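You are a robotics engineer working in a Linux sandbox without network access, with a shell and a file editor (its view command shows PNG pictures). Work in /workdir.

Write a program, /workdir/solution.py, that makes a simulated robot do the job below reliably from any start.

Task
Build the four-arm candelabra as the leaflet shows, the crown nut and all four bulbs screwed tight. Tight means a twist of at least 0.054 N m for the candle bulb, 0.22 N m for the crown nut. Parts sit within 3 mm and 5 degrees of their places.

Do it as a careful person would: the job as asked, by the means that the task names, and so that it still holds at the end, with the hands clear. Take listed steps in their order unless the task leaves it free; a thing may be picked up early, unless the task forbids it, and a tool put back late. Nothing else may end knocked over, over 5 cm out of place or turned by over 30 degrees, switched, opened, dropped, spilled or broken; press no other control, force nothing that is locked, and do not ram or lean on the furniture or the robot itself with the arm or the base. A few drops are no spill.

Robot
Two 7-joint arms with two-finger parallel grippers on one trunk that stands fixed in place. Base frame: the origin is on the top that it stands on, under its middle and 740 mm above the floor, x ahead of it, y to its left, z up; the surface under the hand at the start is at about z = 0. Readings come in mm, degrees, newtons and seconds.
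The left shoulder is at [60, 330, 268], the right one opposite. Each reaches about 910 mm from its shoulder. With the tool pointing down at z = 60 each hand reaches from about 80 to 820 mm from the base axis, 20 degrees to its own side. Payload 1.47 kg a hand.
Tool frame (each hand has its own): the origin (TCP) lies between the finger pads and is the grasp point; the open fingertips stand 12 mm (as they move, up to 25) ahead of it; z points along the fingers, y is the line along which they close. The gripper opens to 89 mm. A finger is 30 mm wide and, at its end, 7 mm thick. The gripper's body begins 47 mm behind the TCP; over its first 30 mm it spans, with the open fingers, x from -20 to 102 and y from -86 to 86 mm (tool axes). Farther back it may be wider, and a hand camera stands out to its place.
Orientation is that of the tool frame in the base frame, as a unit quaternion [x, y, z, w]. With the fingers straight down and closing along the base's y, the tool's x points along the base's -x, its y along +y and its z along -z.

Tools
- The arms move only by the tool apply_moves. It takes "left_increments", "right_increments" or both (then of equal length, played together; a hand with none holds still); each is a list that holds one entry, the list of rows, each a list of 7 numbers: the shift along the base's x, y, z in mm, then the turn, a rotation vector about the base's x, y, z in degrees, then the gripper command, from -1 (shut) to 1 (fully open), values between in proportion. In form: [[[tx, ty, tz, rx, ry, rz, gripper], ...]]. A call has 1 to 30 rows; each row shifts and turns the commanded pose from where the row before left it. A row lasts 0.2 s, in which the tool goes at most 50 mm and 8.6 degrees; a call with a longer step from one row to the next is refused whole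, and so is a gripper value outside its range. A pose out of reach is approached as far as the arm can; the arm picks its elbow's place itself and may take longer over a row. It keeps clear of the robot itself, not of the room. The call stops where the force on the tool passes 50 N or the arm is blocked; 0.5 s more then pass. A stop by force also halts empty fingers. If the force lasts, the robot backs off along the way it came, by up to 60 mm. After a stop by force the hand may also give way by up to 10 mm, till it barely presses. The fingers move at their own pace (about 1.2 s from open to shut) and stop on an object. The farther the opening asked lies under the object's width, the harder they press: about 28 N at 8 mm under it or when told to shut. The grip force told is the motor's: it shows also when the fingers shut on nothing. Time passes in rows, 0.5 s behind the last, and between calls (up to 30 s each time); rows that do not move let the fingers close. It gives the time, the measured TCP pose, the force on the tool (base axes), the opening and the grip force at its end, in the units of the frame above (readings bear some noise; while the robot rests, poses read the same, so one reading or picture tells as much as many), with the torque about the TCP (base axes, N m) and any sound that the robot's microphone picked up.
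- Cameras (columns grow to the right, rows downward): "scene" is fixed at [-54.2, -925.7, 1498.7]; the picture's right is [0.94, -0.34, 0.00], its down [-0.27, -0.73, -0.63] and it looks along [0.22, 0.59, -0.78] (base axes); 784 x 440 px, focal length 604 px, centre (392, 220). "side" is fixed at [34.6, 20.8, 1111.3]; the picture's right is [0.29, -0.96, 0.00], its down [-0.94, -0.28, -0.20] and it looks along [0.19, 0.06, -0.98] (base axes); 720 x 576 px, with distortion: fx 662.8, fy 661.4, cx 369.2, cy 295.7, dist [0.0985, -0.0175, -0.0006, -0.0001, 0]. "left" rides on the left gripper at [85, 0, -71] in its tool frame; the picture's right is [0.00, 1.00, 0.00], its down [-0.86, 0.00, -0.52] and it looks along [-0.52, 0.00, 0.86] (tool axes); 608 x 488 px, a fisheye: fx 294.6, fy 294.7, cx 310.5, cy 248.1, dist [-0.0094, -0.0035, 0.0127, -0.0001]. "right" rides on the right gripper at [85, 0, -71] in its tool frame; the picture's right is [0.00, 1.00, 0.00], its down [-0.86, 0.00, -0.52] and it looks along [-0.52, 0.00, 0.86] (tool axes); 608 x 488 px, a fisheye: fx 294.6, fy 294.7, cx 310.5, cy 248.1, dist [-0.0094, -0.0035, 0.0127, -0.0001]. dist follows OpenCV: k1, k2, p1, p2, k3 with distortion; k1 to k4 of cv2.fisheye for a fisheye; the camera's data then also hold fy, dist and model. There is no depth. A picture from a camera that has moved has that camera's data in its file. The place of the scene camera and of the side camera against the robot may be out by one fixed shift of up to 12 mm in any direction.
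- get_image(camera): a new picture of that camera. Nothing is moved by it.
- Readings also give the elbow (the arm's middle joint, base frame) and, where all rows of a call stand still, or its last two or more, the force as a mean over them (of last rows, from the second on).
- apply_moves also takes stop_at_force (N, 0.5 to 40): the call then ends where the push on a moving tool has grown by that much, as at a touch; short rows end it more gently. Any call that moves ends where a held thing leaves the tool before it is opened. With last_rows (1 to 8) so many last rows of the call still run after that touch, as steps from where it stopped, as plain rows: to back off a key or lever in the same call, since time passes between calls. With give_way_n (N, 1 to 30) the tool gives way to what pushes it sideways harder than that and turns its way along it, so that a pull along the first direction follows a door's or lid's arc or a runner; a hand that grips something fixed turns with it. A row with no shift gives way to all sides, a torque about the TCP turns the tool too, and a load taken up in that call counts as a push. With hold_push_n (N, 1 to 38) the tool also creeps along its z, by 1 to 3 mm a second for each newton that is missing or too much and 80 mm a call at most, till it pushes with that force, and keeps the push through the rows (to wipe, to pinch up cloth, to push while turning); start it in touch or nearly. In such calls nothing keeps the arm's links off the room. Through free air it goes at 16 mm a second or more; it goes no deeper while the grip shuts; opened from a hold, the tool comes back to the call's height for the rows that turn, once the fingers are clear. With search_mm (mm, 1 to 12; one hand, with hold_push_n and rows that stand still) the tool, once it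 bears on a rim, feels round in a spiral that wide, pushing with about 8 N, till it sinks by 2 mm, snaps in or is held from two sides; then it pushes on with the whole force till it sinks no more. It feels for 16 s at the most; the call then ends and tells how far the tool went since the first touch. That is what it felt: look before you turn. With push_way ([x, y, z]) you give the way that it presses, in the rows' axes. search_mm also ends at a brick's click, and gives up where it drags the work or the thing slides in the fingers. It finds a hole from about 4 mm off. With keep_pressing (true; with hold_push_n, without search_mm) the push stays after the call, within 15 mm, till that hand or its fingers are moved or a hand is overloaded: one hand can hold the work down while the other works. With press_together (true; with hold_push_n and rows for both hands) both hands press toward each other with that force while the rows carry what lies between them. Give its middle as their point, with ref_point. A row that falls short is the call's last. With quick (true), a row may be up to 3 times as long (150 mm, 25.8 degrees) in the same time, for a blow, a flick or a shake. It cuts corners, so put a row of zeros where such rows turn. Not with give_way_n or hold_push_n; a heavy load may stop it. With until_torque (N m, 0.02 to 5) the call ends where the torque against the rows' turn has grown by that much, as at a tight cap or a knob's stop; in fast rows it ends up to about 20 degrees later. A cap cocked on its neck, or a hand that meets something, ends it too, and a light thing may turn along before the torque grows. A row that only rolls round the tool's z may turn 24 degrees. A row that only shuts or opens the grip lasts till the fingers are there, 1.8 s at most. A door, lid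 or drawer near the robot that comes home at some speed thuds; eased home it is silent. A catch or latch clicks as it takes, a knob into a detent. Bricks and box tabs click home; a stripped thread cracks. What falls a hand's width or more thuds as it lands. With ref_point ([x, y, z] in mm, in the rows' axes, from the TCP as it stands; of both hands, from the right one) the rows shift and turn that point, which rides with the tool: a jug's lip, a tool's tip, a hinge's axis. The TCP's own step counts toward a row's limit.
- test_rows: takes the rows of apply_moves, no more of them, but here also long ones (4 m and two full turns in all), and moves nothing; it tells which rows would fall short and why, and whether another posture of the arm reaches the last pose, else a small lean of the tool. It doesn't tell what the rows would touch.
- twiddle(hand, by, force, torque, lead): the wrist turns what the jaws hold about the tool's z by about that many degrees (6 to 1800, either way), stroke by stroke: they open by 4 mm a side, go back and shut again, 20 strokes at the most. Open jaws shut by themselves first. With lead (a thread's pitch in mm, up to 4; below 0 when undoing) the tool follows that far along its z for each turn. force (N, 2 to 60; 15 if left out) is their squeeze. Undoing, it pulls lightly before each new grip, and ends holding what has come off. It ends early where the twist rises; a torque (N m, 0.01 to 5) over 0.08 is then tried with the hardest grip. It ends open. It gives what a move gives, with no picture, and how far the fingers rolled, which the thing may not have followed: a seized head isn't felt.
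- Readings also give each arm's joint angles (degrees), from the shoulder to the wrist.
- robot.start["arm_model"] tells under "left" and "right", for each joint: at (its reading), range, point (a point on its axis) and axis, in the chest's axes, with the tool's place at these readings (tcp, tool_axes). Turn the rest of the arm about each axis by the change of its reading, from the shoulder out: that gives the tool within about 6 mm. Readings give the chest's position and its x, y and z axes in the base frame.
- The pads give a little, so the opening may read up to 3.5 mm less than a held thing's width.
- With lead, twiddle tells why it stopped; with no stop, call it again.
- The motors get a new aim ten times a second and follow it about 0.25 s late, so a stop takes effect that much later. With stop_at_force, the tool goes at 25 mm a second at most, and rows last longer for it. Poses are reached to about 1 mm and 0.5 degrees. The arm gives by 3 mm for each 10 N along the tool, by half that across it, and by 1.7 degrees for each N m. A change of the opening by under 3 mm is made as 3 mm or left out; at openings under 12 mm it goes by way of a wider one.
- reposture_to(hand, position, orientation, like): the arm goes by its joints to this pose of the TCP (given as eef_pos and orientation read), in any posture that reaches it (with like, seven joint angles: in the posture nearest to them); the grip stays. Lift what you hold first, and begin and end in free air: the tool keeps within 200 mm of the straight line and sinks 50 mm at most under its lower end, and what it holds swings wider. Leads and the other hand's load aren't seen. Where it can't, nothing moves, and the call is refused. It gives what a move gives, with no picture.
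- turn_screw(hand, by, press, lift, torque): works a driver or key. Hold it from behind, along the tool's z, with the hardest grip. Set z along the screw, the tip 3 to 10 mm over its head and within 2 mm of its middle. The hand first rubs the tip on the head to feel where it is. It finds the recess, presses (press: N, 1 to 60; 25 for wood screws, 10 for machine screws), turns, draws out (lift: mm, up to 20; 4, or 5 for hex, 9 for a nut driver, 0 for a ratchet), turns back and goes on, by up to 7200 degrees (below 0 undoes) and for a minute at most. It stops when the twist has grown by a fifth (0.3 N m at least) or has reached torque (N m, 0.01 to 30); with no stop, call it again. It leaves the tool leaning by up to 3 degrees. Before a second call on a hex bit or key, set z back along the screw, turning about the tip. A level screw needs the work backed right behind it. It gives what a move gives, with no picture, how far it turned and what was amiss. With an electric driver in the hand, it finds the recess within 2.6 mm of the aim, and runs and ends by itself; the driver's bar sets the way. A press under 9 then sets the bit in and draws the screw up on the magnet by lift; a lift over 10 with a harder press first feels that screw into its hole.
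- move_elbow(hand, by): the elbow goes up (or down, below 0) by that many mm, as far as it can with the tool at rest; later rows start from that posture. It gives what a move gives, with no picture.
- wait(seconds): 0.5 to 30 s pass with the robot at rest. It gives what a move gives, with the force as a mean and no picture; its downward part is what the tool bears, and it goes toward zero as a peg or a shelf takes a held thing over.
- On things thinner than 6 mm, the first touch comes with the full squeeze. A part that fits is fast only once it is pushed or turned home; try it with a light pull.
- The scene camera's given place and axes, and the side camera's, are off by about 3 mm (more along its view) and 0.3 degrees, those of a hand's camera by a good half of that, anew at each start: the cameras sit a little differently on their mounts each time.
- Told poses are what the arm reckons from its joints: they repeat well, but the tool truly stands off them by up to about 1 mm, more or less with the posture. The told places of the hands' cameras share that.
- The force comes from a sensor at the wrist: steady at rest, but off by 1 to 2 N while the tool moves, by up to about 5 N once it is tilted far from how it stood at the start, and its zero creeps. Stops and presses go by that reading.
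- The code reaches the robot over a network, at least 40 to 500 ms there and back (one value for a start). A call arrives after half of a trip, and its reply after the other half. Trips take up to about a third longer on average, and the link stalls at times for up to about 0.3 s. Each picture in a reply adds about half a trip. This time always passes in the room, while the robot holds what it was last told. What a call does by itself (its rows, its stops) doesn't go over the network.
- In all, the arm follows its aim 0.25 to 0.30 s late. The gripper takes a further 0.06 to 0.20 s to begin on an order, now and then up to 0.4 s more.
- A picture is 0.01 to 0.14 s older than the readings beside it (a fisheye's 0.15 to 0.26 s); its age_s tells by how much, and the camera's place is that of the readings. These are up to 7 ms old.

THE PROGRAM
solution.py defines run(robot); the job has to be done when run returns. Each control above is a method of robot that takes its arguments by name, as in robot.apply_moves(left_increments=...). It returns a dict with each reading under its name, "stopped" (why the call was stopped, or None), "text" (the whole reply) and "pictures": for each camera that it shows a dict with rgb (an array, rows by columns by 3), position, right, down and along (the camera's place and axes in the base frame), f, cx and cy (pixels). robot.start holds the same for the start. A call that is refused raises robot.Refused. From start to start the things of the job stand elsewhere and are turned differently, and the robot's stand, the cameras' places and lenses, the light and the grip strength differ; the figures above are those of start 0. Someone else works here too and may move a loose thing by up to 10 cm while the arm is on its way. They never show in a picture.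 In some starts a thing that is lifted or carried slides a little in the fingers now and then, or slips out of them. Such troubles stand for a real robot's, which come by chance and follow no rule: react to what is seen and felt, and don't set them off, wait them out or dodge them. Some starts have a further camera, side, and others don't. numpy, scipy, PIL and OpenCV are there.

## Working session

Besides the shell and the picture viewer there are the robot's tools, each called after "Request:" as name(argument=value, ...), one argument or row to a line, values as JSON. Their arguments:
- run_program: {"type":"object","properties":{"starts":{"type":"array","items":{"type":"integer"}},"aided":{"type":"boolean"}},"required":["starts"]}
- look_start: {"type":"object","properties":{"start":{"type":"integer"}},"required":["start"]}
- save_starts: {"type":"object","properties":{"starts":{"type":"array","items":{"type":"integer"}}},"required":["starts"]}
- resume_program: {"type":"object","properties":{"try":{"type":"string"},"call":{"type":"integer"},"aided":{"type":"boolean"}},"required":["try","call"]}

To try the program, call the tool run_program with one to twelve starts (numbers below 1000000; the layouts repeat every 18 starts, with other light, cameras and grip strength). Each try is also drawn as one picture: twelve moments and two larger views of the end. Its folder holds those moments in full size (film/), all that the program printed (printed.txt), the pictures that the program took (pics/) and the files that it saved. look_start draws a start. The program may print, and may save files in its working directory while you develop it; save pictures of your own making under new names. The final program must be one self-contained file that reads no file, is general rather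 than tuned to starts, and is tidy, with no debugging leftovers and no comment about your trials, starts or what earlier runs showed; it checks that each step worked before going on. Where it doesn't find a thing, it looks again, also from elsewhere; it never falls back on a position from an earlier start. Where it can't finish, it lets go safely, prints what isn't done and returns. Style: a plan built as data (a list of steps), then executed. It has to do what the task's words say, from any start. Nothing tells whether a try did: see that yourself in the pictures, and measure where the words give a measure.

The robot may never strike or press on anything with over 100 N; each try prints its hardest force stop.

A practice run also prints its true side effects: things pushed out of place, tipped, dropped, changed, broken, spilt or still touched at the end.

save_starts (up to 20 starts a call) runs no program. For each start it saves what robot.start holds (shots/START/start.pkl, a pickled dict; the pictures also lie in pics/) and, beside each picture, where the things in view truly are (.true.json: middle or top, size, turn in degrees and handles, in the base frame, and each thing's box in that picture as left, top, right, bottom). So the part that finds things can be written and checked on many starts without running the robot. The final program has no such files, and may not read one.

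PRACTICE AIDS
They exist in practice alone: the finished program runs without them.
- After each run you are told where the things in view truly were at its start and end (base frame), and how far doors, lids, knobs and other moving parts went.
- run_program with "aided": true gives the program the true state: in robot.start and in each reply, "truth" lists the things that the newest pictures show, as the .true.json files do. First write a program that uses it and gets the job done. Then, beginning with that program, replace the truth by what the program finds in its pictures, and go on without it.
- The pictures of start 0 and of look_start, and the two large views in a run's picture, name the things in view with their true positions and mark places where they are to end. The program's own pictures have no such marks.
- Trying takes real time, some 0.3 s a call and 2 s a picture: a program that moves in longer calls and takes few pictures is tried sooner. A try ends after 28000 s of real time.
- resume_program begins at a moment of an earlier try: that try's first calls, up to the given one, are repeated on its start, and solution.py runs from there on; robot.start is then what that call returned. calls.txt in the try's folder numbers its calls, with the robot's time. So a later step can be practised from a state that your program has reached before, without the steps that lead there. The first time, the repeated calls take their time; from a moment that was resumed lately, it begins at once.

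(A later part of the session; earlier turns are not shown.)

```bash
cd /workdir; cat src/g_*.py
```

```text
# ---------------------------------------------------------------- choosing grasps, places and ways

HIGH, HOVER, NEAR, SPARE = 330, 110, 60, 20
LEANS, STEEPEST = (0, 15, 25, 35, 45, 55, 70, 90, -15, -25, -35, -45, -55, -70, -90), 58
LAID = {ARM: [(86, 0, 0), (-86, 0, 0)], BULB: [(0, 74, 0), (0, -74, 0)], SLEEVE: [(0, 0, 0), (0, 90, 0), (0, -90, 0)]}
DETOUR = 60


def holds(thing):
    """The ways to hold a part where it is: as a held part, and the tool's frame for it."""
    ground = thing.skin[:, 2].min() + 1.5
    for grip, frame in itertools.product(HANDLING[thing.shape].grips, likenesses(thing)):
        tip = fingertip(grip.width)
        corners = grid([-16, 16], np.array([-0.5, 0.5]) * (grip.width + SPARE + 15), [tip]).reshape(-1, 3)
        for yaw, lean in itertools.product(grip.yaws, LEANS):
            R = axes_of(pose_of([0, 0, 0], yaw, (0, lean)))
            if tilt(-frame.R @ R[:, 2]) < STEEPEST:
                hold = Frame(R, grip.point - R @ [-11 * frame.R[2] @ R[:, 0], 0, tip - 10])
                hold.p[2] += max(0, grip.floor - hold(corners)[:, 2].min())
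                tool = frame @ hold
                tool.p[2] += max(0, ground - tool(corners)[:, 2].min())
                yield Held(thing.shape, tool.inverse() @ frame, grip), tool


def lift_for(frame):
    return 28 if frame.p[2] > 4 else 8


def outlook(pose, entry):
    """From where the camera sees the seat past the part that is to be set there with this pose."""
    return shifted(pose, (entry + 52) * UP + (60 + min(0, pose[5])) * way(pose[3]))


def risen(pose):
    return [pose, shifted(pose, max(0, 280 - pose[2]) * UP)]


def varied(options, count=30):
    """The first so many options whose poses, their last entries, are not close to that of an earlier one."""
    poses = []
    for cost, option in options:
        if all(length(option[-1] - pose) > 20 for pose in poses):
            poses.append(option[-1])
            yield cost, option
        if len(poses) == count:
            return


class Planner:
    """Rates poses by the strain on the arm and by the room round the gripper."""

    def __init__(self, cell):
        self.cell, self.misses = cell, []

    def risk(self, obstacles, body, poses, enough=18, least=5):
        room = self.cell.clearance(obstacles, body, [poses[0], *between(poses, 18, 12)], enough)
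        return (enough - room) / 4 if room > least else np.inf

    def effort(self, hand, *poses):
        """The strain in these poses, and a cost for leaning and for going again where a try has failed."""
        lean = length(poses[0][4:])
        again = sum(other is hand and length(poses[0] - pose) < 50 for other, pose in self.misses)
        return max(map(hand.strain, poses)) + lean / 10 + 3 * again if lean < STEEPEST else np.inf

    def route(self, hand, other, goal):
        """The poses to go through to above the goal, at the lowest clear height; none if there is no clear way."""
        obstacles, body = self.cell.obstacles(more=frame_of(other.aim)(other.body)), hand.body
        lowest = max(hand.aim[2], goal[2])
        options = [((z - lowest) / 60, list(hand.way_over(hand.aim, goal, z)))
                   for z in np.arange(lowest, max(lowest, HIGH) + 20, 20)]

        def surcharge(over):
            return self.risk(obstacles, body, over, 30, 10) + self.risk(obstacles, body, [over[-1], goal], 12)

        return next((over for _, over in cheapest_first(options, surcharge)), None)

    def placements(self, hand, held):
        """The ways to set a held part on a free seat, best first: the place, the part's turn and the pose."""
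        handling, obstacles = HANDLING[held.shape], self.cell.obstacles()
        fingers = gripper_skin(held.grip.width + SPARE)
        options = []
        for place, yaw in itertools.product(self.cell.free_places(held.shape), spins(held.shape)):
            pose = hand.pose_for(self.cell.seat(held.shape, place) @ standing([0, 0, 0], yaw) @ held.frame.inverse())
            cost = self.effort(hand, pose, outlook(pose, handling.entry), backed(pose, NEAR))
            options.append((cost + bool(handling.pitch) * hand.unwound(pose) / 60, (place, yaw, pose)))

        def surcharge(option):
            low, high = shifted(option[2], 7 * UP), shifted(option[2], (handling.entry + 22) * UP)
            return max(self.risk(obstacles, fingers, [backed(low, NEAR), low, high], least=3),
                       self.risk(obstacles, np.vstack([fingers, held.skin]),
                                 [high, *risen(outlook(option[2], handling.entry))]))

        return cheapest_first(options, surcharge)

    def placing(self, hand, held, known):
        """The cost of the best placement, or that of a detour; known keeps the answers."""
        key = hand, *np.round(turn_of(held.frame.R) / 5), *np.round(held.frame.p / 3)
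        if key not in known:
            known[key] = next(self.placements(hand, held), [DETOUR])[0]
        return known[key]

    def grasps(self, hands, things):
        """The ways to take one of the things, best first: hand, thing, hold and pose.

        Things near the stand go first, as it grows over them, and holds that reach no seat come last, as a detour.
        """
        obstacles, known, options = functools.cache(self.cell.obstacles), {}, []
        for hand, thing in itertools.product(hands, things):
            haste = min(length((thing.middle - self.cell.stand.p)[:2]), 260) / 10 + 0.5 * hand.parked
            for held, tool in holds(thing):
                pose = hand.pose_for(tool)
                cost = self.effort(hand, pose, backed(pose, HOVER)) + hand.stretch(pose) / 1000 + haste
                options.append((cost + 20 * HANDLING[thing.shape].grips.index(held.grip), (hand, thing, held, pose)))

        def surcharge(option):
            hand, thing, held, pose = option
            fingers = gripper_skin(held.grip.width + SPARE)
            low, lifted = shifted(pose, 7 * UP), shifted(pose, lift_for(thing.frame) * UP)
            risk = self.risk(obstacles(thing), fingers, [low, backed(low, HOVER)], least=3)
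            if risk == np.inf or obstacles(thing).query(hand.wrist(pose))[0] < 60:
                return np.inf
            risk = max(risk, self.risk(obstacles(thing), np.vstack([fingers, held.skin]),
                                       [backed(lifted, 15), *risen(backed(lifted, HOVER))], 12, 3))
            return risk + self.placing(hand, held, known)

        return cheapest_first(options, surcharge)

    def regrasps(self, hands, thing):
        """The hands that can screw a part in from straight above, best first, with the pose to begin in."""
        obstacles, (held, tool) = self.cell.obstacles(), next(holds(thing))
        poses = [hand.posed(tool.p, MID_WIND + 135 * hand.sign) for hand in hands]
        options = [(self.effort(hand, pose, backed(pose, NEAR)), (hand, pose)) for hand, pose in zip(hands, poses)]
        return cheapest_first(options, lambda option: self.risk(
            obstacles, gripper_skin(held.grip.width + SPARE),
            [shifted(option[1], 7 * UP), option[1] + [0, 0, 7, 360, 0, 0]]))

    def crowding(self, hands, spot):
        """A cost for building on a spot: for parts that the arms would overhang, and for seats hard to screw on."""
        cell = copy.copy(self.cell)
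        cell.stand = standing(spot, cell.stand.yaw)
        bulbs = [Thing(BULB, cell.seat(BULB, place)) for place in cell.free_places(BULB)]
        return (sum(max(0, 122 - length((thing.middle - spot)[:2])) for thing in cell.loose)
                + sum(next(Planner(cell).regrasps(hands, bulb), [30])[0] for bulb in bulbs))

    def slides(self, hands):
        """The ways to slide the bare stand from a crowded spot to a clearly better one: the hand and its two poses."""
        here, options = self.cell.stand.p, []
        crowding = self.crowding(hands, here)
        others = np.vstack([ROBOT] + [thing.skin for thing in self.cell.things() if thing.shape is not STAND])
        obstacles, ground = cKDTree(others), cKDTree(others[:, :2])
        for distance, angle in itertools.product((25, 45, 70) if crowding > 14 else (), range(0, 360, 30)):
            spot = here + distance * way(angle)
            if ground.query(np.linspace(here, spot, 4)[1:, :2])[0].min() > 79:
                if (cost := self.crowding(hands, spot) + distance / 20) < crowding - 6:
                    for hand, wind in itertools.product(hands, (90, 180, 270)):
                        start = hand.posed(here + (HUB_TOP - 5) * UP, wind)
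                        end = shifted(start, spot - here)
                        options.append((cost + self.effort(hand, start, end), (hand, start, end)))
        return cheapest_first(options, lambda option: self.risk(obstacles, gripper_skin(OPEN), option[1:]))

    def asides(self, hand, other):
        """The poses that set the held part down on free ground, best first.

        It is to end as near to rest as the hand can lean, and so that it can be taken from there straight to a seat.
        """
        held, obstacles, (spots, allowed) = hand.held, self.cell.obstacles(), self.cell.spots(45)
        spots = spots[allowed & (spots[..., 0] > 140) & (length(spots - self.cell.stand.p) > 220)]
        spots, known, options = spots[obstacles.query(spots + 10 * UP)[0] > 65], {}, []
        for rotation in LAID.get(held.shape, [(0, 0, 0)]):
            rest = Thing(held.shape, Frame(turn(rotation), [0, 0, 0]))
            rest.frame.p -= [*rest.middle[:2], rest.skin[:, 2].min()]
            takes = [(taker, tool) for (hold, tool), taker in itertools.product(holds(rest), (hand, other))
                     if tool(WRIST)[:, 2].min() > 5 and self.placing(taker, hold, known) < DETOUR][:32]
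            for spot, yaw in itertools.product(spots, range(0, 360, 45)):
                ideal = hand.pose_for(standing(spot, yaw) @ rest.frame @ held.frame.inverse())
                pose = np.r_[ideal[:4], np.clip(ideal[4:], (-15, -25), (15, 55))]
                cost = self.effort(hand, pose, backed(pose, HOVER)) + length(pose[4:] - ideal[4:]) / 2
                if cost < np.inf:
                    pose = shifted(pose, spot - frame_of(pose)(held.middle))
                    pose[2] -= frame_of(pose)(hand.body)[:, 2].min()
                    options.append((cost, (standing(spot, yaw), takes, pose)))

        def surcharge(option):
            place, takes, pose = option
            poses = [(taker, taker.pose_for(place @ tool)) for taker, tool in takes]
            retaking = min([DETOUR] + [self.effort(taker, again, backed(again, HOVER)) for taker, again in poses
                                       if self.cell.clearance(obstacles, WRIST, [backed(again, HOVER)], 10) > 9])
            return retaking + self.risk(obstacles, hand.body, [pose, *risen(backed(pose, HOVER))], 40, 10)

        return cheapest_first(options, surcharge)
```

```bash
cd /workdir; cat src/h_*.py
```

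```text
# ---------------------------------------------------------------- moving about and looking

LOOKOUTS = [(300, 60), (330, 15), (500, 5), (470, -30), (290, -20), (290, -55)]
CLOSE_UPS = [(40, 80, 150), (130, 20, 170), (220, 80, 190), (310, 50, 150), (175, 60, 230)]


class Crew:
    """The two hands at the table. One of them moves at a time, while the other is parked."""

    def __init__(self, robot):
        self.cell = Cell(robot.start)
        self.planner = Planner(self.cell)
        self.hands = Hand(robot, "left"), Hand(robot, "right")
        self.winds = itertools.cycle((90, 200, 35, 290))

    def other(self, hand):
        return self.hands[hand is self.hands[0]]

    def travel(self, hand, goal, *then):
        """Goes to the goal if the arm can get there and on through the other poses, and tells whether it did."""
        route = self.planner.route(hand, self.other(hand), goal)
        trouble = hand.shortfall([*route, goal, *then]) if route else "no way"
        if trouble and "another posture" not in trouble:
            return False
        if length(route[0] - hand.aim) > 5 and not hand.move(route[0]):
            return False
        if not all(map(hand.hop, route[int(abs(hand.read("joint angles")[2]) < 15):])):
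            return False
        return not hand.shortfall([goal, *then]) and hand.move(goal, rest=2)

    def reach(self, hand, *poses):
        self.park(self.other(hand))
        return self.travel(hand, *poses)

    def park(self, hand):
        if hand.parked:
            return
        wind, obstacles = np.clip(hand.wind(hand.aim), 45, 315), self.cell.obstacles()
        poses = [hand.posed(hand.around(280, heading, HIGH), wind) for heading in range(40, -50, -15)]
        poses.sort(key=lambda pose: self.planner.risk(obstacles, hand.body, [pose], 30))
        if not any(self.travel(hand, pose) for pose in poses):
            raise Failed(f"the {hand.side} hand could not get out of the way")
        hand.parked = True

    def withdraw(self, hand):
        """Leaves the things by the way that the hand came in; what has stuck fast is left where it is."""
        if hand.refuge is not None:
            if hand.held and not hand.move(shifted(hand.aim, 25 * UP), step=3, stop_at_force=8):
                hand.held = None
            if not hand.held:
                hand.grip(max(hand.opening, hand.width + SPARE))
            refuge, hand.refuge = hand.refuge, None
            hand.go(np.r_[refuge, hand.aim[3:]], step=15)

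    def looks(self, hand, poses):
        views, obstacles = [], self.cell.obstacles()
        hand.grip(OPEN)
        for pose in poses:
            if hand.strain(pose) < np.inf and self.cell.clearance(obstacles, hand.body, risen(pose)) > 15:
                if self.reach(hand, pose):
                    views.append(hand.look())
        return views

    def look_round(self, hands):
        wind = next(self.winds)
        return [view for hand in sorted(hands, key=lambda hand: hand.parked)
                for view in self.looks(hand, [hand.posed(hand.around(*spot, HIGH), wind, 20) for spot in LOOKOUTS])]

    def look_at(self, hand, point):
        poses = [(hand.posed(point + z * UP, wind), aside) for wind, aside, z in CLOSE_UPS]
        return self.looks(hand, [shifted(pose, aside * way(pose[3])) for pose, aside in poses])

    def calibrate(self, hand, views):
        """Corrects the hand's camera and measures the bare stand with it; far views fill in for close ones."""
        close, before = self.look_at(hand, self.cell.stand.p), hand.mount.copy()
        close += [view for view in views if view.mount is hand.mount and len(close) < 3]
        stand = standing(self.cell.stand.p * [1, 1, 0], socket_yaw(close, self.cell.stand))
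        stand, found = calibrate(close, hand.mount, stand) if close else (None, 0)
        say("CALIBRATED", hand.side, len(close), found, hand.mount, stand.p, stand.yaw)  #DEV
        if found < 0.55:
            hand.mount[:] = before
            return False
        self.cell.stand = stand
        return True

    def find_parts(self, views):
        cell = self.cell
        cell.loose = [thing for thing in cell.loose if cell.measure(views, thing) > SURE]
        for shape in filter(cell.missing, HANDLING):
            cell.search(views, shape)
        for shape in filter(cell.missing, HANDLING):
            for point in cell.find_strays(views, shape)[:1]:
                close = []
                for hand in sorted(self.hands, key=lambda hand: length(hand.shoulder - point)):
                    close += self.look_at(hand, point) if len(close) < 4 else []
                if len(close) > 1:
                    cell.locate(close, shape, attitudes([v.without(cell.things()) for v in close], shape, point, 8))

    def survey(self):
        """Finds the stand and, with empty hands, all else; it looks from further places while anything is missing."""
        cell, free = self.cell, [hand for hand in self.hands if not hand.held]
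        unsure = [] if cell.fitted else free
        for _ in range(3):
            views = self.look_round(free)
            if not views or not cell.find_stand(views):
                continue
            if len(free) == 2:
                cell.find_furniture(views)
            unsure = [hand for hand in sorted(unsure, key=lambda hand: hand.parked) if not self.calibrate(hand, views)]
            if len(free) == 2:
                self.find_parts(views)
            say("SURVEY", [(t.shape.name, t.middle, round(t.frame.yaw)) for t in cell.things()])  #DEV
            if not unsure and (len(free) < 2 or not any(map(cell.missing, HANDLING))):
                return
        if cell.stand is None:
            raise Failed("the stand was not found")

    def show(self, hand):
        """Holds the part out to the other hand's camera, which sees from the side how it lies between the fingers."""
        other = self.other(hand)
        other.grip(0)
        for x, z in itertools.product((300, 240, 360), (270, 300)):
            shown = hand.pose_for(frame_of(pose_of([x, 30 * hand.sign, z], 0, (-45 * hand.sign, 0))))
            eyes = [other.pose_for(frame_of(pose_of(shown[:3] + [0, -gap * hand.sign, 60], 0, (15 * hand.sign, 0))))
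                    for gap in (140, 175, 210)]
            if self.reach(hand, shown) and any(self.travel(other, eye) for eye in eyes):
                return hand.remeasure(other.look())
        raise Failed(f"the {hand.held.shape.name} could not be shown to the other hand")


# ---------------------------------------------------------------- the job

POKES = [np.zeros(3), *(1.2 * way(np.arange(0, 360, 90))), *(2.2 * way(np.arange(45, 405, 60)))]


class Job(Crew):
    """screwing is the hand that is still on a part which it has started on its thread, with the part's place."""

    def __init__(self, robot):
        super().__init__(robot)
        self.tight, self.screwing = set(), None

    # taking

    def close_on(self, hand, pose, width):
        """Goes in along the tool to the pose and grips what is there."""
        hand.refuge = hand.aim[:3]
        hand.move(pose, step=5, rest=2, stop_at_force=6)
        if length(hand.measured()[:3] - pose[:3]) > 3.5:
            raise Failed("the fingers met something on their way in")
        hand.grip(0)
        if abs(hand.width + 0.5 - width) > 3.5:
            raise Failed("the fingers did not close on the part")

    def go_for(self, shape):
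        """Brings a hand to above a loose part that it can take."""
        things = [thing for thing in self.cell.loose if thing.shape is shape]
        for cost, (hand, thing, held, pose) in varied(self.planner.grasps(self.hands, things)):
            say("TAKE", shape.name, hand.side, thing.middle, pose, cost)  #DEV
            self.park(self.other(hand))
            seats = [option[-1] for _, option in varied(self.planner.placements(hand, held), 5)]
            troubles = (hand.shortfall([*hand.way_over(hand.aim, seat, 280), seat]) for seat in seats)
            if seats and all(trouble and "another posture" not in trouble for trouble in troubles):
                continue
            hand.grip(held.grip.width + SPARE)
            if self.reach(hand, backed(pose, HOVER), pose):
                return hand, thing, held, pose, bool(seats)
        raise Failed(f"no {shape.name} is in reach" if things else f"no {shape.name} was found")

    def take(self, shape):
        hand, thing, held, pose, direct = self.go_for(shape)
        hold = thing.frame.inverse() @ frame_of(pose)
        for distance in (HOVER, NEAR):
            if distance != HOVER:
                hand.go(backed(pose, distance), step=20, rest=2)
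            found = self.cell.measure([hand.look()], thing)
            say("   MEASURE", found, thing.frame.p, turn_of(thing.frame.R))  #DEV
            if found < SURE:
                self.cell.doubt(thing)
                raise Failed(f"the {shape.name} is not where it was")
            pose = hand.pose_for(thing.frame @ hold, hand.wind(pose))
        self.planner.misses.append((hand, pose))
        self.close_on(hand, pose, held.grip.width)
        self.cell.loose.remove(thing)
        frame = frame_of(pose) @ held.frame
        held.frame, held.width = frame_of(hand.measured()).inverse() @ frame, hand.width
        held.frame.p[1] -= held.frame(np.array(held.grip.point))[1]
        held.home = frame if direct and tilt(frame.axis) < 5 else None
        hand.held = held
        lifted = shifted(hand.aim, lift_for(frame) * UP)
        hand.go(lifted, step=6)
        hand.go(backed(lifted, HOVER), step=25, rest=2)
        hand.refuge = None
        hand.look()
        self.planner.misses.pop()
        return hand

    # setting in and down

    def lower(self, hand, seat, pose_at, entry, bottom, enough):
        """Feels the held part past a rim at the entry height down to the bottom, or far enough toward it."""
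        shape = hand.held.shape
        pressing = dict(hold_push_n=hand.held.grip.push, push_way=[0, 0, -1])

        def height():
            return (hand.carries().p - seat.p)[2]

        def press():
            before = np.inf
            while bottom + 1.5 < height() < before - 2:
                before = height()
                hand.move(hand.aim, rest=6, give_way_n=1.5, **pressing)
                say("   PRESSED", hand.carries().p - seat.p)  #DEV

        for poke in POKES[:None if shape is NUT else 3]:
            hand.go(shifted(hand.aim, max(0, entry + 4 - height()) * UP), shifted(pose_at(entry + 4), poke), step=5, rest=1)
            hand.move(shifted(pose_at(bottom - 4), poke), step=1.2, stop_at_force=2.5)
            say("   TOUCH", hand.carries().p - seat.p)  #DEV
            press()
            if height() > enough and shape is not NUT:
                hand.move(hand.aim, rest=2, search_mm=2.5, **pressing)
                say("   SEARCHED", hand.carries().p - seat.p)  #DEV
            if height() < enough:
                return
        hand.held.doubted = shape is ARM
        raise Failed(f"the {shape.name} did not go in")

    def sight(self, hand, views, shape, place):
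        """Adds a view of the seat and gives the seat's frame, unless the candelabra or the held part has moved far."""
        before = hand.held and hand.held.frame.axis
        views.append(hand.look())
        if hand.held and (hand.held.doubted or length(hand.held.frame.axis - before) > 0.15):
            raise Failed(f"the {shape.name} has moved between the fingers")
        if len(views) == 1 and not self.cell.track(views):
            raise Failed("the candelabra is not where it was")
        return self.cell.sight(views, shape, place)

    def set_in(self, hand):
        shape, handling, views = hand.held.shape, HANDLING[hand.held.shape], []
        if hand.held.doubted:
            self.show(hand)
        for cost, (place, yaw, pose) in varied(self.planner.placements(hand, hand.held)):
            say("SET", shape.name, place, pose, cost)  #DEV
            if self.reach(hand, outlook(pose, handling.entry), pose):
                break
        else:
            self.put_down(hand)
            raise Failed(f"the {shape.name} could not be brought to a seat as it was held")

        def pose_at(height):
            return hand.pose_for(seat @ standing(height * UP, yaw) @ hand.held.frame.inverse(), hand.wind(pose))

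        seat = self.sight(hand, views, shape, place)
        hand.go(pose_at(handling.entry + 22), step=20, rest=2)
        hand.refuge = hand.aim[:3]
        seat = self.sight(hand, views, shape, place)
        self.planner.misses.append((hand, pose))
        self.lower(hand, seat, pose_at, handling.entry, handling.thread, handling.entry - 2.2 if handling.pitch else 5)
        self.planner.misses.pop()
        if handling.pitch and length(hand.aim[4:]) < 3:
            self.start_thread(hand, seat)
            self.screwing = hand, place
        self.cell.fitted[shape, place] = (hand.carries().p - seat.p)[2] if handling.pitch else 0
        opening, hand.held = hand.width + SPARE, None
        if not self.screwing:
            self.let_go(hand, opening, shape, place)

    def let_go(self, hand, opening, shape, place):
        """Opens, draws back and makes sure that the part has stayed on its seat."""
        hand.grip(opening)
        hand.go(backed(hand.aim, 20), step=7)
        hand.go(backed(hand.aim, NEAR - 20), step=20, rest=2)
        hand.refuge = self.screwing = None
        if not self.cell.confirm([hand.look()], shape, place, self.cell.fitted[shape, place]):
            raise Failed(f"the {shape.name} did not stay on its seat")

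    def put_back(self, hand):
        """Returns the held part to where it was taken from."""
        home, lift = hand.held.home, lift_for(hand.held.home)

        def pose_at(height):
            return hand.pose_for(standing(height * UP) @ home @ hand.held.frame.inverse())

        if hand.held.doubted:
            self.show(hand)
        if self.reach(hand, backed(pose_at(lift), HOVER), pose_at(0)):
            hand.refuge = hand.aim[:3]
            hand.go(pose_at(lift), step=5, stop_at_force=6)
            self.lower(hand, home, pose_at, lift - 6, 0, 5)
            hand.held = None

    def put_down(self, hand):
        """Returns the held part to its place if it can, or else sets it down on free ground."""
        if hand.held.home:
            with contextlib.suppress(Failed):
                self.put_back(hand)
            self.withdraw(hand)
        if hand.held:
            for _, (*_, pose) in varied(self.planner.asides(hand, self.other(hand))):
                if self.reach(hand, backed(pose, HOVER), pose):
                    hand.refuge = hand.aim[:3]
                    hand.move(shifted(pose, -20 * UP), step=4, stop_at_force=3)
                    hand.held = None
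                    return self.withdraw(hand)
            raise Failed(f"there is no free ground for the {hand.held.shape.name}")

    # screwing

    def stroke(self, hand):
        """Turns clockwise as far as the last joint goes, pressing lightly."""
        stroke = hand.sign * (hand.wind(hand.aim) - MID_WIND) + 150
        hand.move(hand.aim - [0, 0, 0, stroke, 0, 0], degrees=15, hold_push_n=3.5, give_way_n=1.5, until_torque=0.12)

    def start_thread(self, hand, seat):
        self.stroke(hand)
        say("   STROKE", hand.carries().p - seat.p)  #DEV
        if (hand.carries().p - seat.p)[2] > HANDLING[hand.held.shape].thread + 1.3:
            raise Failed(f"the {hand.held.shape.name} did not take its thread")

    def regrasp(self, shape, place):
        width = HANDLING[shape].grips[0].width
        for _, (hand, pose) in self.planner.regrasps(self.hands, self.cell.part(shape, place)):
            hand.grip(width + SPARE)
            if self.reach(hand, backed(pose, NEAR), pose):
                break
        else:
            raise Failed(f"the {shape.name} is out of reach for screwing")
        pose[:2] = self.sight(hand, [], shape, place).p[:2]
        hand.go(backed(pose, NEAR))
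        self.close_on(hand, pose, width)
        self.stroke(hand)
        return hand

    def screw(self, hand, shape, place):
        """Turns stroke by stroke till a fresh grip meets the full twist at once, or three grips running meet it."""
        handling, bottom, met = HANDLING[shape], hand.aim[2] - self.cell.fitted[shape, place], 0
        for effort in [1] * 6 + [0.85] * 3:
            hand.work("twiddle", by=1080, lead=handling.pitch, torque=effort * handling.twist)
            self.cell.fitted[shape, place] = hand.aim[2] - bottom
            say("   TWIDDLED", hand.aim[2] - bottom, hand.reply["stopped"], hand.reply.get("fingers rolled"))  #DEV
            met = met + 1 if "torque asked for" in str(hand.reply["stopped"]) else 0
            if met == 3 or met and abs(hand.reply["fingers rolled"]) < 30:
                break
            if hand.aim[2] < bottom:
                hand.go(shifted(hand.aim, (bottom + 1.5 - hand.aim[2]) * UP))
        else:
            raise Failed(f"the {shape.name} did not get tight")
        self.cell.fitted[shape, place] = 0
        opening = handling.grips[0].width + SPARE
        if shape is BULB:
            self.straighten(hand, opening, self.cell.seat(shape, place))
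        self.let_go(hand, opening, shape, place)
        if self.cell.fitted[shape, place] > 4:
            raise Failed(f"the {shape.name} has stopped high on its thread")
        self.tight.add((shape, place))

    def straighten(self, hand, opening, seat):
        """Screwing a bulb turns its arm in the socket; shutting the fingers across the bulb's place turns it back."""
        middle = hand.posed(seat.p, MID_WIND)[3]
        yaw = middle + wrap(seat.yaw - middle, 180)
        hand.grip(opening)
        hand.go(np.r_[hand.aim[:3], yaw, hand.aim[4:]], degrees=15)
        hand.go(pose_of([*seat.p[:2], hand.aim[2]], yaw), rest=1)
        hand.grip(0)

    # steps

    def make_room(self):
        """Slides the stand by its hub if it stands too close to the parts or to the robot for the building."""
        for _, (hand, start, end) in varied(self.planner.slides(self.hands)):
            say("SLIDE", hand.side, start, end)  #DEV
            hand.grip(OPEN)
            if self.reach(hand, backed(start, NEAR), start, end):
                if not self.cell.track([hand.look()]) or length((self.cell.stand.p - start[:3])[:2]) > 5:
                    raise Failed("the stand is not where it was")
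                self.close_on(hand, start, 68)
                hand.move(backed(start, 1.5), backed(end, 1.5), end, step=4)
                hand.refuge = backed(hand.aim, NEAR)[:3]
                self.withdraw(hand)
                return self.survey()

    def insert(self, shape, count):
        """Sets parts of a kind in till that many are on the candelabra."""
        while HANDLING[shape].count - len(self.cell.free_places(shape)) < count:
            self.set_in(next((hand for hand in self.hands if hand.held), None) or self.take(shape))

    def tighten(self, shape):
        """Screws down whatever part of that kind is set in and not yet tight."""
        if self.screwing:
            self.screw(self.screwing[0], shape, self.screwing[1])
        for key in [key for key in self.cell.fitted if key[0] is shape and key not in self.tight]:
            self.screw(self.regrasp(*key), *key)

    def recover(self, give_up_part):
        self.screwing = None
        for hand in self.hands:
            self.withdraw(hand)
            if hand.held and give_up_part:
                self.put_down(hand)

    def stand_clear(self):
        for hand in self.hands:
            self.park(hand)


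Step = namedtuple("Step", "title action arguments")
PLAN = [
    Step("find the stand and the parts", Job.survey, ()),
    Step("see that the stand has room", Job.make_room, ()),
    *[Step(f"set in arm {n}", Job.insert, (ARM, n)) for n in range(1, 5)],
    Step("set on the crown nut", Job.insert, (NUT, 1)),
    Step("screw the crown nut tight", Job.tighten, (NUT,)),
    *[Step(f"set on drip cup {n}", Job.insert, (CUP, n)) for n in range(1, 5)],
    *[Step(f"set on sleeve {n}", Job.insert, (SLEEVE, n)) for n in range(1, 5)],
    *[step for n in range(1, 5) for step in (Step(f"set in bulb {n}", Job.insert, (BULB, n)),
                                             Step(f"screw bulb {n} tight", Job.tighten, (BULB,)))],
    Step("take the hands clear", Job.stand_clear, ()),
]
TRIES = 9


def carry_out(job, step):
    """Tries a step several times, looking the table over again after each failure."""
    for attempt in range(TRIES):
        try:
            if attempt:
                job.recover(give_up_part=attempt % 3 == 0)
                job.survey()
            say("STEP", step.title, attempt)  #DEV
            step.action(job, *step.arguments)
            return True
        except Failed as trouble:
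            print(f"{step.title}: {trouble}")
            say("FAILED", step.title, trouble)  #DEV
    return False


def run(robot):
    job = Job(robot)
    for number, step in enumerate(PLAN):
        if not carry_out(job, step):
            with contextlib.suppress(Failed):
                job.recover(give_up_part=True)
                job.stand_clear()
            print("Not done:", "; ".join(step.title for step in PLAN[number:-1]))
            return
    print("The candelabra is built.")
```

```bash
cd /workdir; cp -r src dev/src_bak_030; cat src/dev_hooks.py; cat dev/hook_drop.py dev/mkx.py dev/ed.py; cat dev/dv2.py dev/p2.py
```

```text
import pickle, time
LOG = open('log.txt', 'w')
np.set_printoptions(suppress=True, precision=1, linewidth=200)
CALLS = [0]; SHOTS = []
def say(*a):
    print(*[round(float(x), 2) if isinstance(x, (float, np.floating)) else x for x in a], file=LOG, flush=True)
def trace(hand, control, arguments):
    r = hand.reply
    extra = {k: v for k, v in r.items() if not k.startswith(('left_', 'right_', 'chest', 'stops so')) and k not in ('text', 'time', 'pictures', 'truth') and v is not None and 'joints allow' not in k and not k.startswith('stopped in')}
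    opts = {k: v for k, v in arguments.items() if 'increments' not in k and k != 'hand'}
    say('   .', r['time'], hand.side[0], control[:5], hand.measured(), 'F', hand.read('wrist_force'), 'Mz', float(hand.read('moment')[2]), 'w', float(hand.read('width')), 'j', hand.read('joint angles').round().astype(int), opts or '', str(extra)[:170] if extra else '')
def keep(hand, view, picture):
    view.tag = len(SHOTS)
    SHOTS.append(dict(side=hand.side, picture={k: v for k, v in picture.items() if k != 'rgb'}, R=view.tool.R, p=view.tool.p.copy(), opening=hand.width, held=hand.held and (hand.held.shape.name, hand.held.frame.R.copy(), hand.held.frame.p.copy()), mount=hand.mount.copy(), time=hand.reply['time']))
    pickle.dump(SHOTS, open('shots.pkl', 'wb'))
    say('   # pic', view.tag)
_run=run; _take=Job.take; _room=Job.make_room; _lower=Job.lower; COUNT={}; MINE={}; RG=np.random.default_rng(1)
def dump(job,name):
    c=job.cell
    pickle.dump(dict(things=[(t.shape.name,t.frame.R,t.frame.p) for t in [*c.furniture.values(),*c.loose]],stand=(c.stand.R,c.stand.p),fitted={(s.name,p):v for (s,p),v in c.fitted.items()},shots=len(SHOTS)),open(name,'wb'))
def take(job,shape):
    dump(job,'cell_%d.pkl'%len(SHOTS))
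    hand=_take(job,shape); k=shape.name.split()[-1]; COUNT[k]=COUNT.get(k,0)+1; mode=MINE.get(k+str(COUNT[k]))
    if mode=='back':
        say('PUTBACK',k); job.put_down(hand); raise Failed('put back on purpose')
    if mode=='aside':
        say('PUTASIDE',k); hand.held.home=None; job.put_down(hand); raise Failed('put aside on purpose')
    if mode:
        p=hand.aim.copy()
        if mode=='low':
            hand.go(p+[*RG.uniform(-10,10,2),-HOVER+30,0,0,RG.choice([0,15])]); hand.held=None; hand.grip(hand.width+14); hand.go(p)
        else:
            t=np.r_[p[:2]+0.25*(job.cell.stand.p-p[:3])[:2],p[2]]; hand.go(np.r_[t,p[3:]]+[0,0,0,0,0,15]); hand.held=None; hand.grip(OPEN)
        hand.grip(0); say('DROPPED',k,mode); raise Failed('dropped on purpose')
    return hand
def room(job):
    if 'to' in MINE:
        old=job.planner.slides; here=job.cell.stand.p; spot=np.r_[MINE.pop('to'),here[2]]; h=job.hands[0]; a=h.posed(here+79*UP,180)
        job.planner.slides=lambda hands:[(0,(h,a,shifted(a,spot-here)))]
        _room(job); job.planner.slides=old
        if MINE.get('stay'): return
    _room(job)
Job.take=take
PLAN[1]=Step(PLAN[1].title,room,()); TRIES=7
def run(robot):
    global RG
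    e=np.array(robot.start['right_eef_pos']); RG=np.random.default_rng(int(abs(e[0])*10))
    MINE.update(min(SCEN.items(),key=lambda kv:length(np.array(kv[0])-e))[1]); print(MINE)
    _run(robot)
import pickle,sys
def build(scen,out='/tmp/x7.py'):
    keys={tuple(round(x) for x in pickle.load(open(f'/workdir/shots/{s}/start.pkl','rb'))['right_eef_pos']):v for s,v in scen.items()}
    open(out,'w').write('SCEN=%r\n'%keys+open('/workdir/dev/hook_drop.py').read())
def sub(f,a,b):
    f='/workdir/src/'+[x for x in __import__('os').listdir('/workdir/src') if x.startswith(f+'_')][0]
    s=open(f).read(); assert s.count(a)==1,(f,a,s.count(a)); open(f,'w').write(s.replace(a,b))
def span(f,a,b,new):
    f='/workdir/src/'+[x for x in __import__('os').listdir('/workdir/src') if x.startswith(f+'_')][0]
    s=open(f).read(); assert s.count(a)==1,(f,a,s.count(a)); i=s.index(a); j=s.index(b,i+1) if b else len(s); open(f,'w').write(s[:i]+new+s[j:])
import sys,glob,json,pickle,time
sys.path.insert(0,'/workdir/dev')
def load_src(upto='z'):
    return '\n'.join(open(f).read() for f in sorted(glob.glob('/workdir/src/?_*.py')) if f.split('/')[-1][0]<=upto)
def say(*a): print(*[round(float(x),2) if isinstance(x,float) else x for x in a])
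def trace(*a): pass
def keep(*a): pass
import linecache
_s=load_src(); linecache.cache['SRC']=(len(_s),None,_s.splitlines(True),'SRC')
exec(compile(_s,'SRC','exec'))
np.set_printoptions(suppress=True,precision=2,linewidth=170)
from dv import loadpic,tile
MOUNT0={'right':np.array([-2.2,2.3,3.05,.2,-.24,.03]),'left':np.array([.15,.52,1.15,-.13,-.05,0])}
def pic0(run,n,opening=89.):
    f=glob.glob(f'/workdir/runs/{run:03d}_start0/pics/{n:03d}_[lr]*.png')[0]
    return View(loadpic(f),MOUNT0['left' if 'left' in f else 'right'],opening)
def shots(run):
    d=glob.glob(f'/workdir/runs/{run}')[0]
    S=pickle.load(open(d+'/shots.pkl','rb')); F=sorted([f for f in glob.glob(d+'/pics/*.png') if not f.split('/')[-1].startswith('000_')],key=lambda f:int(f.split('/')[-1].split('_')[0]))
    def get(k):
        s=S[k]; p=dict(s['picture']); p['rgb']=cv2.imread(F[k])[:,:,::-1].copy()
        v=View(p,s['mount'],s['opening']); v.tool=Frame(s['R'],s['p']); v.side=s['side']; v.tag=k; v.file=F[k]; return v
    return get,len(S)
def rect(v,o,ex,ey,xr,yr,s=8,grid=10,gamma=1):
    X,Y=np.meshgrid(np.arange(xr[0],xr[1],1/s),np.arange(yr[1],yr[0],-1/s))
    uv=v.pixels(np.array(o,float)+X[...,None]*np.array(ex)+Y[...,None]*np.array(ey)).astype(np.float32)
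    im=cv2.remap((255*(v.rgb[:,:,::-1]/255.)**gamma).astype(np.uint8),uv[...,0],uv[...,1],cv2.INTER_CUBIC)
    if grid:
        o2=im.copy()
        for x in range(int(np.ceil(xr[0]/grid))*grid,int(xr[1]),grid):
            px=int(round((x-xr[0])*s));cv2.line(o2,(px,0),(px,im.shape[0]),(0,255,0),1);cv2.putText(im,str(x),(px+2,12),0,.4,(255,255,255),1)
        for y in range(int(np.ceil(yr[0]/grid))*grid,int(yr[1]),grid):
            py=int(round((yr[1]-y)*s));cv2.line(o2,(0,py),(im.shape[1],py),(0,255,0),1);cv2.putText(im,str(y),(2,py-2),0,.4,(255,255,255),1)
        im=cv2.addWeighted(im,.75,o2,.25,0)
    return im
def side(v,o,xr,yr,s=8,grid=10,gamma=1):
    d=np.array([o[0],o[1],0.])-v.camera.p;d[2]=0;d/=np.linalg.norm(d)
    return rect(v,[o[0],o[1],0],[d[1],-d[0],0],[0,0,1],xr,yr,s,grid,gamma)
def show(ims,cols): cv2.imwrite('/workdir/v/m.png',tile(ims,cols)); print('written')
PAL=np.array([[60,60,160],[0,200,255],[60,120,170],[200,200,0],[255,255,255],[30,30,30],[150,255,150],[90,90,90]],np.uint8)
def labelled(v):
    o=np.zeros(v.labels.shape+(3,),np.uint8)+np.uint8([200,0,200])
    for k,c in ((0,0),(2,2),(4,6),(6,4),(5,5),(3,3),(1,1),(7,7)): o[v.labels&(1<<k)>0]=PAL[c]
    return o
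def bgr(v): return v.rgb[:,:,::-1].copy()

def draw(v,things,size=420,pad=25,gamma=.8,reach=2,full=False):
    E,C,S=outline(v,things); at,n,st,ok=None,None,None,None
    allp=v.pixels(np.vstack([t.skin for t in things])); lo,hi=allp.min(0)-pad,allp.max(0)+pad
    if full: lo,hi=np.array([0,0]),np.array([608,488])
    c=(lo+hi)/2; s=size/max(hi-lo); M=np.array([[s,0,size/2-s*c[0]],[0,s,size/2-s*c[1]]])
    im=cv2.warpAffine((255*(v.rgb[:,:,::-1]/255.)**gamma).astype(np.uint8),M,(size,size),flags=cv2.INTER_CUBIC)
    if len(E):
        at,n,w=sightings(v,E,C,S,reach); p=v.pixels(E[:,0]); good=(w>0)&(length(at-p)<1.2)
        for q,g,sil in zip(p@M[:,:2].T+M[:,2],good,S): cv2.circle(im,tuple((q*8).round().astype(int).tolist()),10,((0,255,0) if sil else (255,255,0)) if g else (0,0,255) if sil else (255,0,255),-1,cv2.LINE_AA,3)
    return im
SH={s.name:s for s in (ARM,NUT,CUP,SLEEVE,BULB)}
def held_of(run,k):
    s=pickle.load(open(glob.glob(f'/workdir/runs/{run}')[0]+'/shots.pkl','rb'))[k]
    return s['held'] and Thing(SH[s['held'][0]],Frame(s['R'],s['p'])@Frame(*s['held'][1:]))
from dv2 import *
import sys
class FakeRobot:
    class Refused(Exception): pass
    def __init__(s,start): s.start=start
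    def wait(s,seconds): return s.start
NAMES={'arm':ARM,'cup':CUP,'sleeve':SLEEVE,'bulb':BULB,'nut':NUT}
def setup(s):
    st=pickle.load(open(f'/workdir/shots/{s}/start.pkl','rb')); c=Cell(st); hands=[Hand(FakeRobot(st),x) for x in('left','right')]
    T={}
    for f in glob.glob(f'/workdir/shots/{s}/pics/*.true.json'):
        for t in json.load(open(f))['things']: T[tuple(t['centre'])]=t
    for t in T.values():
        C=np.array(t['centre'])*[1,1,0]; n=t['name'].split()[-1]
        if n=='stand': c.stand=standing(C,t['yaw'])
        elif n=='arm':
            y=t['yaw']; c.loose.append(Thing(ARM,standing(C-47.5*way(y),y)@RESTS[ARM]))
        elif n in NAMES: c.loose.append(Thing(NAMES[n],standing(C)@RESTS[NAMES[n]]))
    views=[View(st['pictures'][k]) for k in st['pictures'] if k!='side']
    c.find_furniture(views)
    A=[t for t in c.loose if t.shape is ARM]; B=[t for t in c.loose if t.shape is BULB]
    c.furniture[ARM_RACK]=Thing(ARM_RACK,standing(np.mean([t.frame([45,0,0]*np.ones(3)) for t in A],0)*[1,1,0],A[0].frame.yaw))
    if len(B)==3: B.append(Thing(BULB,standing(2*B[2].frame.p-B[1].frame.p))); c.loose.append(B[-1])
    d=B[1].frame.p-B[0].frame.p
    c.furniture[BULB_RACK]=Thing(BULB_RACK,standing(np.mean([t.frame.p for t in B],0)*[1,1,0],bearing(d)+90))
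    return c,hands
def play(c,hands):
    P=Planner(c); out=[]; ok=True
    for h in hands: h.parked=True
    for shape in (ARM,NUT,CUP,SLEEVE,BULB):
        if shape is NUT: c.loose=[t for t in c.loose if t.shape is not NUT]; c.fitted[NUT,0]=0; out.append('N%.1f'%next(P.regrasps(hands,Thing(NUT,c.seat(NUT,0))),[np.inf])[0]); continue
        for k in range(4):
            things=[t for t in c.loose if t.shape is shape]
            if not things: out.append('?'); c.fitted[shape,c.free_places(shape)[0]]=0; continue
            g=next(P.grasps(hands,things),None)
            if g is None: out.append(shape.name.upper()+'_NOGRASP'); ok=False; c.loose.remove(things[0]); c.fitted[shape,c.free_places(shape)[0]]=0; continue
            cost,(h,th,held,pose)=g; c.loose.remove(th)
            pl=next(P.placements(h,held),None)
            if pl is None: out.append(shape.name.upper()+'_DETOUR'); ok=False; c.fitted[shape,c.free_places(shape)[0]]=0; continue
            c2,(place,tn,p2)=pl
            c.fitted[shape,place]=0
            for x in hands: x.parked=x is not h
            out.append(f'{shape.name[0]}{h.side[0].upper()}{pose[5]:.0f}'+('H' if held.grip.width==18 else ''))
            if shape is BULB and next(P.regrasps(hands,Thing(BULB,c.seat(BULB,place))),None) is None: out[-1]+='_NOSCREW'; ok=False
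    return ok,' '.join(out)
if __name__=='__main__':
  for s in sys.argv[1:]:
    t0=time.time(); print(s,*play(*setup(s)),'%.0fs'%(time.time()-t0),flush=True)
```

```bash
cd /workdir; for s in 0 1 2 3 4 5 6 11 14 17; do echo "=== $s"; grep -c "" runs/030_start$s/log.txt; grep -i "FAILED\|HOP REFUSED\|hardest press\|blocked\|DROPPED" runs/030_start$s/log.txt | cut -c1-200 | uniq -c | head -20; done; ls runs/030_start14
```

```text
=== 0
1557
      1 FAILED set on sleeve 1 the sleeve is not where it was
      3 FAILED set on sleeve 4 the right hand was held up
=== 1
1610
      1 DROPPED sleeve mid
      1 FAILED set on sleeve 1 dropped on purpose
      1 DROPPED bulb mid
      1 FAILED set in bulb 2 dropped on purpose
      7 FAILED set in bulb 4 no bulb is in reach
=== 2
1365
      1 DROPPED sleeve mid
      1 FAILED set on sleeve 3 dropped on purpose
      7 FAILED set on sleeve 4 no sleeve is in reach
=== 3
836
      1 DROPPED arm mid
      1 FAILED set in arm 2 dropped on purpose
      7 FAILED set in arm 4 no arm is in reach
=== 4
1098
      1 DROPPED arm low
      1 FAILED set in arm 1 dropped on purpose
      1 FAILED set in arm 3 the arm did not go in
      1 FAILED set in arm 3 the arm did not stay on its seat
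      7 FAILED set in arm 4 no arm is in reach
=== 5
932
      1 FAILED set in arm 4 put back on purpose
      1 DROPPED nut mid
      1 FAILED set on the crown nut dropped on purpose
      6 FAILED set on the crown nut no crown nut is in reach
=== 6
1213
      1 FAILED set in arm 3 put aside on purpose
      1 DROPPED bulb low
      1 FAILED set in bulb 2 dropped on purpose
=== 11
1161
=== 14
605
      1 FAILED set in arm 4 the arm slipped out of the fingers
      6 FAILED set in arm 4 no arm is in reach
=== 17
1295
      1 FAILED set on drip cup 2 the fingers did not close on the part
calls.txt
cell_17.pkl
cell_23.pkl
cell_29.pkl
cell_35.pkl
cell_47.pkl
cell_54.pkl
cell_63.pkl
cell_70.pkl
cell_79.pkl
cell_86.pkl
film
film.png
log.txt
pics
printed.txt
shots.pkl
solution.py
```

```bash
cd /workdir; grep -n "slipped" runs/030_start14/log.txt; awk '/STEP set in arm 4 0/{f=1} f{print} /slipped/{exit}' runs/030_start14/log.txt | cut -c1-330
```

```text
263:FAILED set in arm 4 the arm slipped out of the fingers
STEP set in arm 4 0
TAKE arm left [712.9 445.9  54.7] [738.8 416.6  61.6 131.4   0.1   2.4] 38.55
   . 287.5 l apply [367.4 153.5 169.1 244.8  -1.4  -0.1] F [ 0.5 -0.5 -0.7] Mz -0.01 w 34.4 j [ 23 -17   7 144   3  54  93]  
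   . 289.5 l repos [503.3 191.9 171.3 207.2  -0.8   0.8] F [ 0.3  0.  -0.3] Mz -0.01 w 34.4 j [ 19   3  -1 124  -1  54  46] {'position': [502.57441459227886, 191.3666120030176, 171.533606999944], 'like': [np.float64(18.006573622337054), -15, 0, 130, 0, 70, 44.3969892060081], 'orientation': [0.9722777836968254, 0.2335997061177555
   . 291.4 l repos [631.3 280.8 171.3 169.   -0.6   1.6] F [ 0.4 -0.6 -0.6] Mz 0.0 w 34.4 j [ 5 21  0 99 -1 58 -6] {'position': [630.7068211605946, 281.07629926220807, 171.533606999944], 'like': [np.float64(5.002851559847704), -15, 0, 130, 0, 70, -5.908704103871116], 'orientation': [0.9954630751701202, -0.09407769392989544, 0.01
   . 293.3 l repos [731.3 419.6 171.3 131.2   0.2   2.5] F [ 0.5 -0.6 -0.8] Mz 0.0 w 34.4 j [-11  46   5  60  -1  73 -56] {'position': [731.5458702125757, 419.51177600648106, 171.533606999944], 'like': [np.float64(-8.338409588120154), -15, 0, 130, 0, 70, -56.21439741375029], 'orientation': [0.9111528461417671, -0.411543054440909
   . 294.7 l apply [735.6 420.1 171.3 131.3   0.3   2.5] F [ 0.3 -0.6 -0.5] Mz 0.0 w 34.4 j [-11  47   5  58  -1  74 -56]  
   # pic 35
   MEASURE 0.76 [744.2 409.9  36. ] [ -2.2   1.4 131.7]
   . 296.6 l apply [736.5 418.4 121.8 131.8   0.1   1.9] F [ 0.8 -0.4 -0.7] Mz 0.0 w 34.4 j [-11  49   4  63  -2  68 -55]  
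   # pic 36
   MEASURE 0.68 [744.1 410.   36. ] [ -1.8   1.4 131.7]
   . 300.4 l apply [738.9 416.7  62.  131.8   0.1   1.9] F [ 0.5 -0.1 -0.4] Mz -0.01 w 34.4 j [-10  53   4  65  -2  61 -55] {'stop_at_force': 6} 
   . 301.9 l apply [738.9 417.1  62.1 131.8   0.2   1.7] F [-0.2 -0.4 -0.9] Mz 0.02 w 14.0 j [-10  53   4  65  -2  61 -55]  
   . 303.5 l apply [738.5 416.8  89.7 131.8   0.2   1.8] F [ 0.3 -0.7 -1.8] Mz -0.01 w 14.0 j [-10  51   4  64  -2  64 -55]  
   . 305.6 l apply [736.8 419.6 199.5 131.8   0.2   1.8] F [ 0.6 -0.5 -1.5] Mz -0.01 w 14.0 j [-10  48   5  52  -2  80 -55]  
   # pic 37
   GAUGE 37 arm 0.64 [ 0.2 -0.   0. ] [-0.3 -0.  -0. ]
SET arm 0 [405.7 168.9 109.5 -25.   -0.9   0. ] 8.0
   . 307.5 l apply [719.8 417.5 198.9 131.8   0.2   1.8] F [ 0.3 -0.6 -1.5] Mz 0.0 w 14.0 j [-11  42   5  62  -2  75 -55]  
   . 309.2 l repos [660.9 295.3 199.6  79.4   0.2   1.2] F [ 0.6 -0.2 -1.6] Mz 0.0 w 14.0 j [ -2  27   6  85  -2  68 -96] {'position': [661.2234321465824, 295.4290872961484, 199.67977451749024], 'like': [np.float64(2.7846880850718887), -15, 0, 130, 0, 70, -97.18662781151494], 'orientation': [-0.6396211206989159, 0.76861759413925
   . 311.1 l repos [568.3 203.1 200.2  28.4  -0.4   0.1] F [ 0.4 -0.6 -0.3] Mz 0.0 w 0.0 j [  13   12    1  107    0   61 -138] {'position': [565.9985030544419, 202.53565299600302, 199.67977451749024], 'like': [np.float64(13.758976551930695), -15, 0, 130, 0, 70, -138.5908547440271], 'orientation': [-0.23584443725204843, 0.971766
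   . 312.0 l apply [568.5 203.  200.1  28.4  -0.4   0.2] F [ 0.4 -0.5 -0.4] Mz 0.0 w 0.0 j [  13   12    1  107    0   61 -138]  
FAILED set in arm 4 the arm slipped out of the fingers
```

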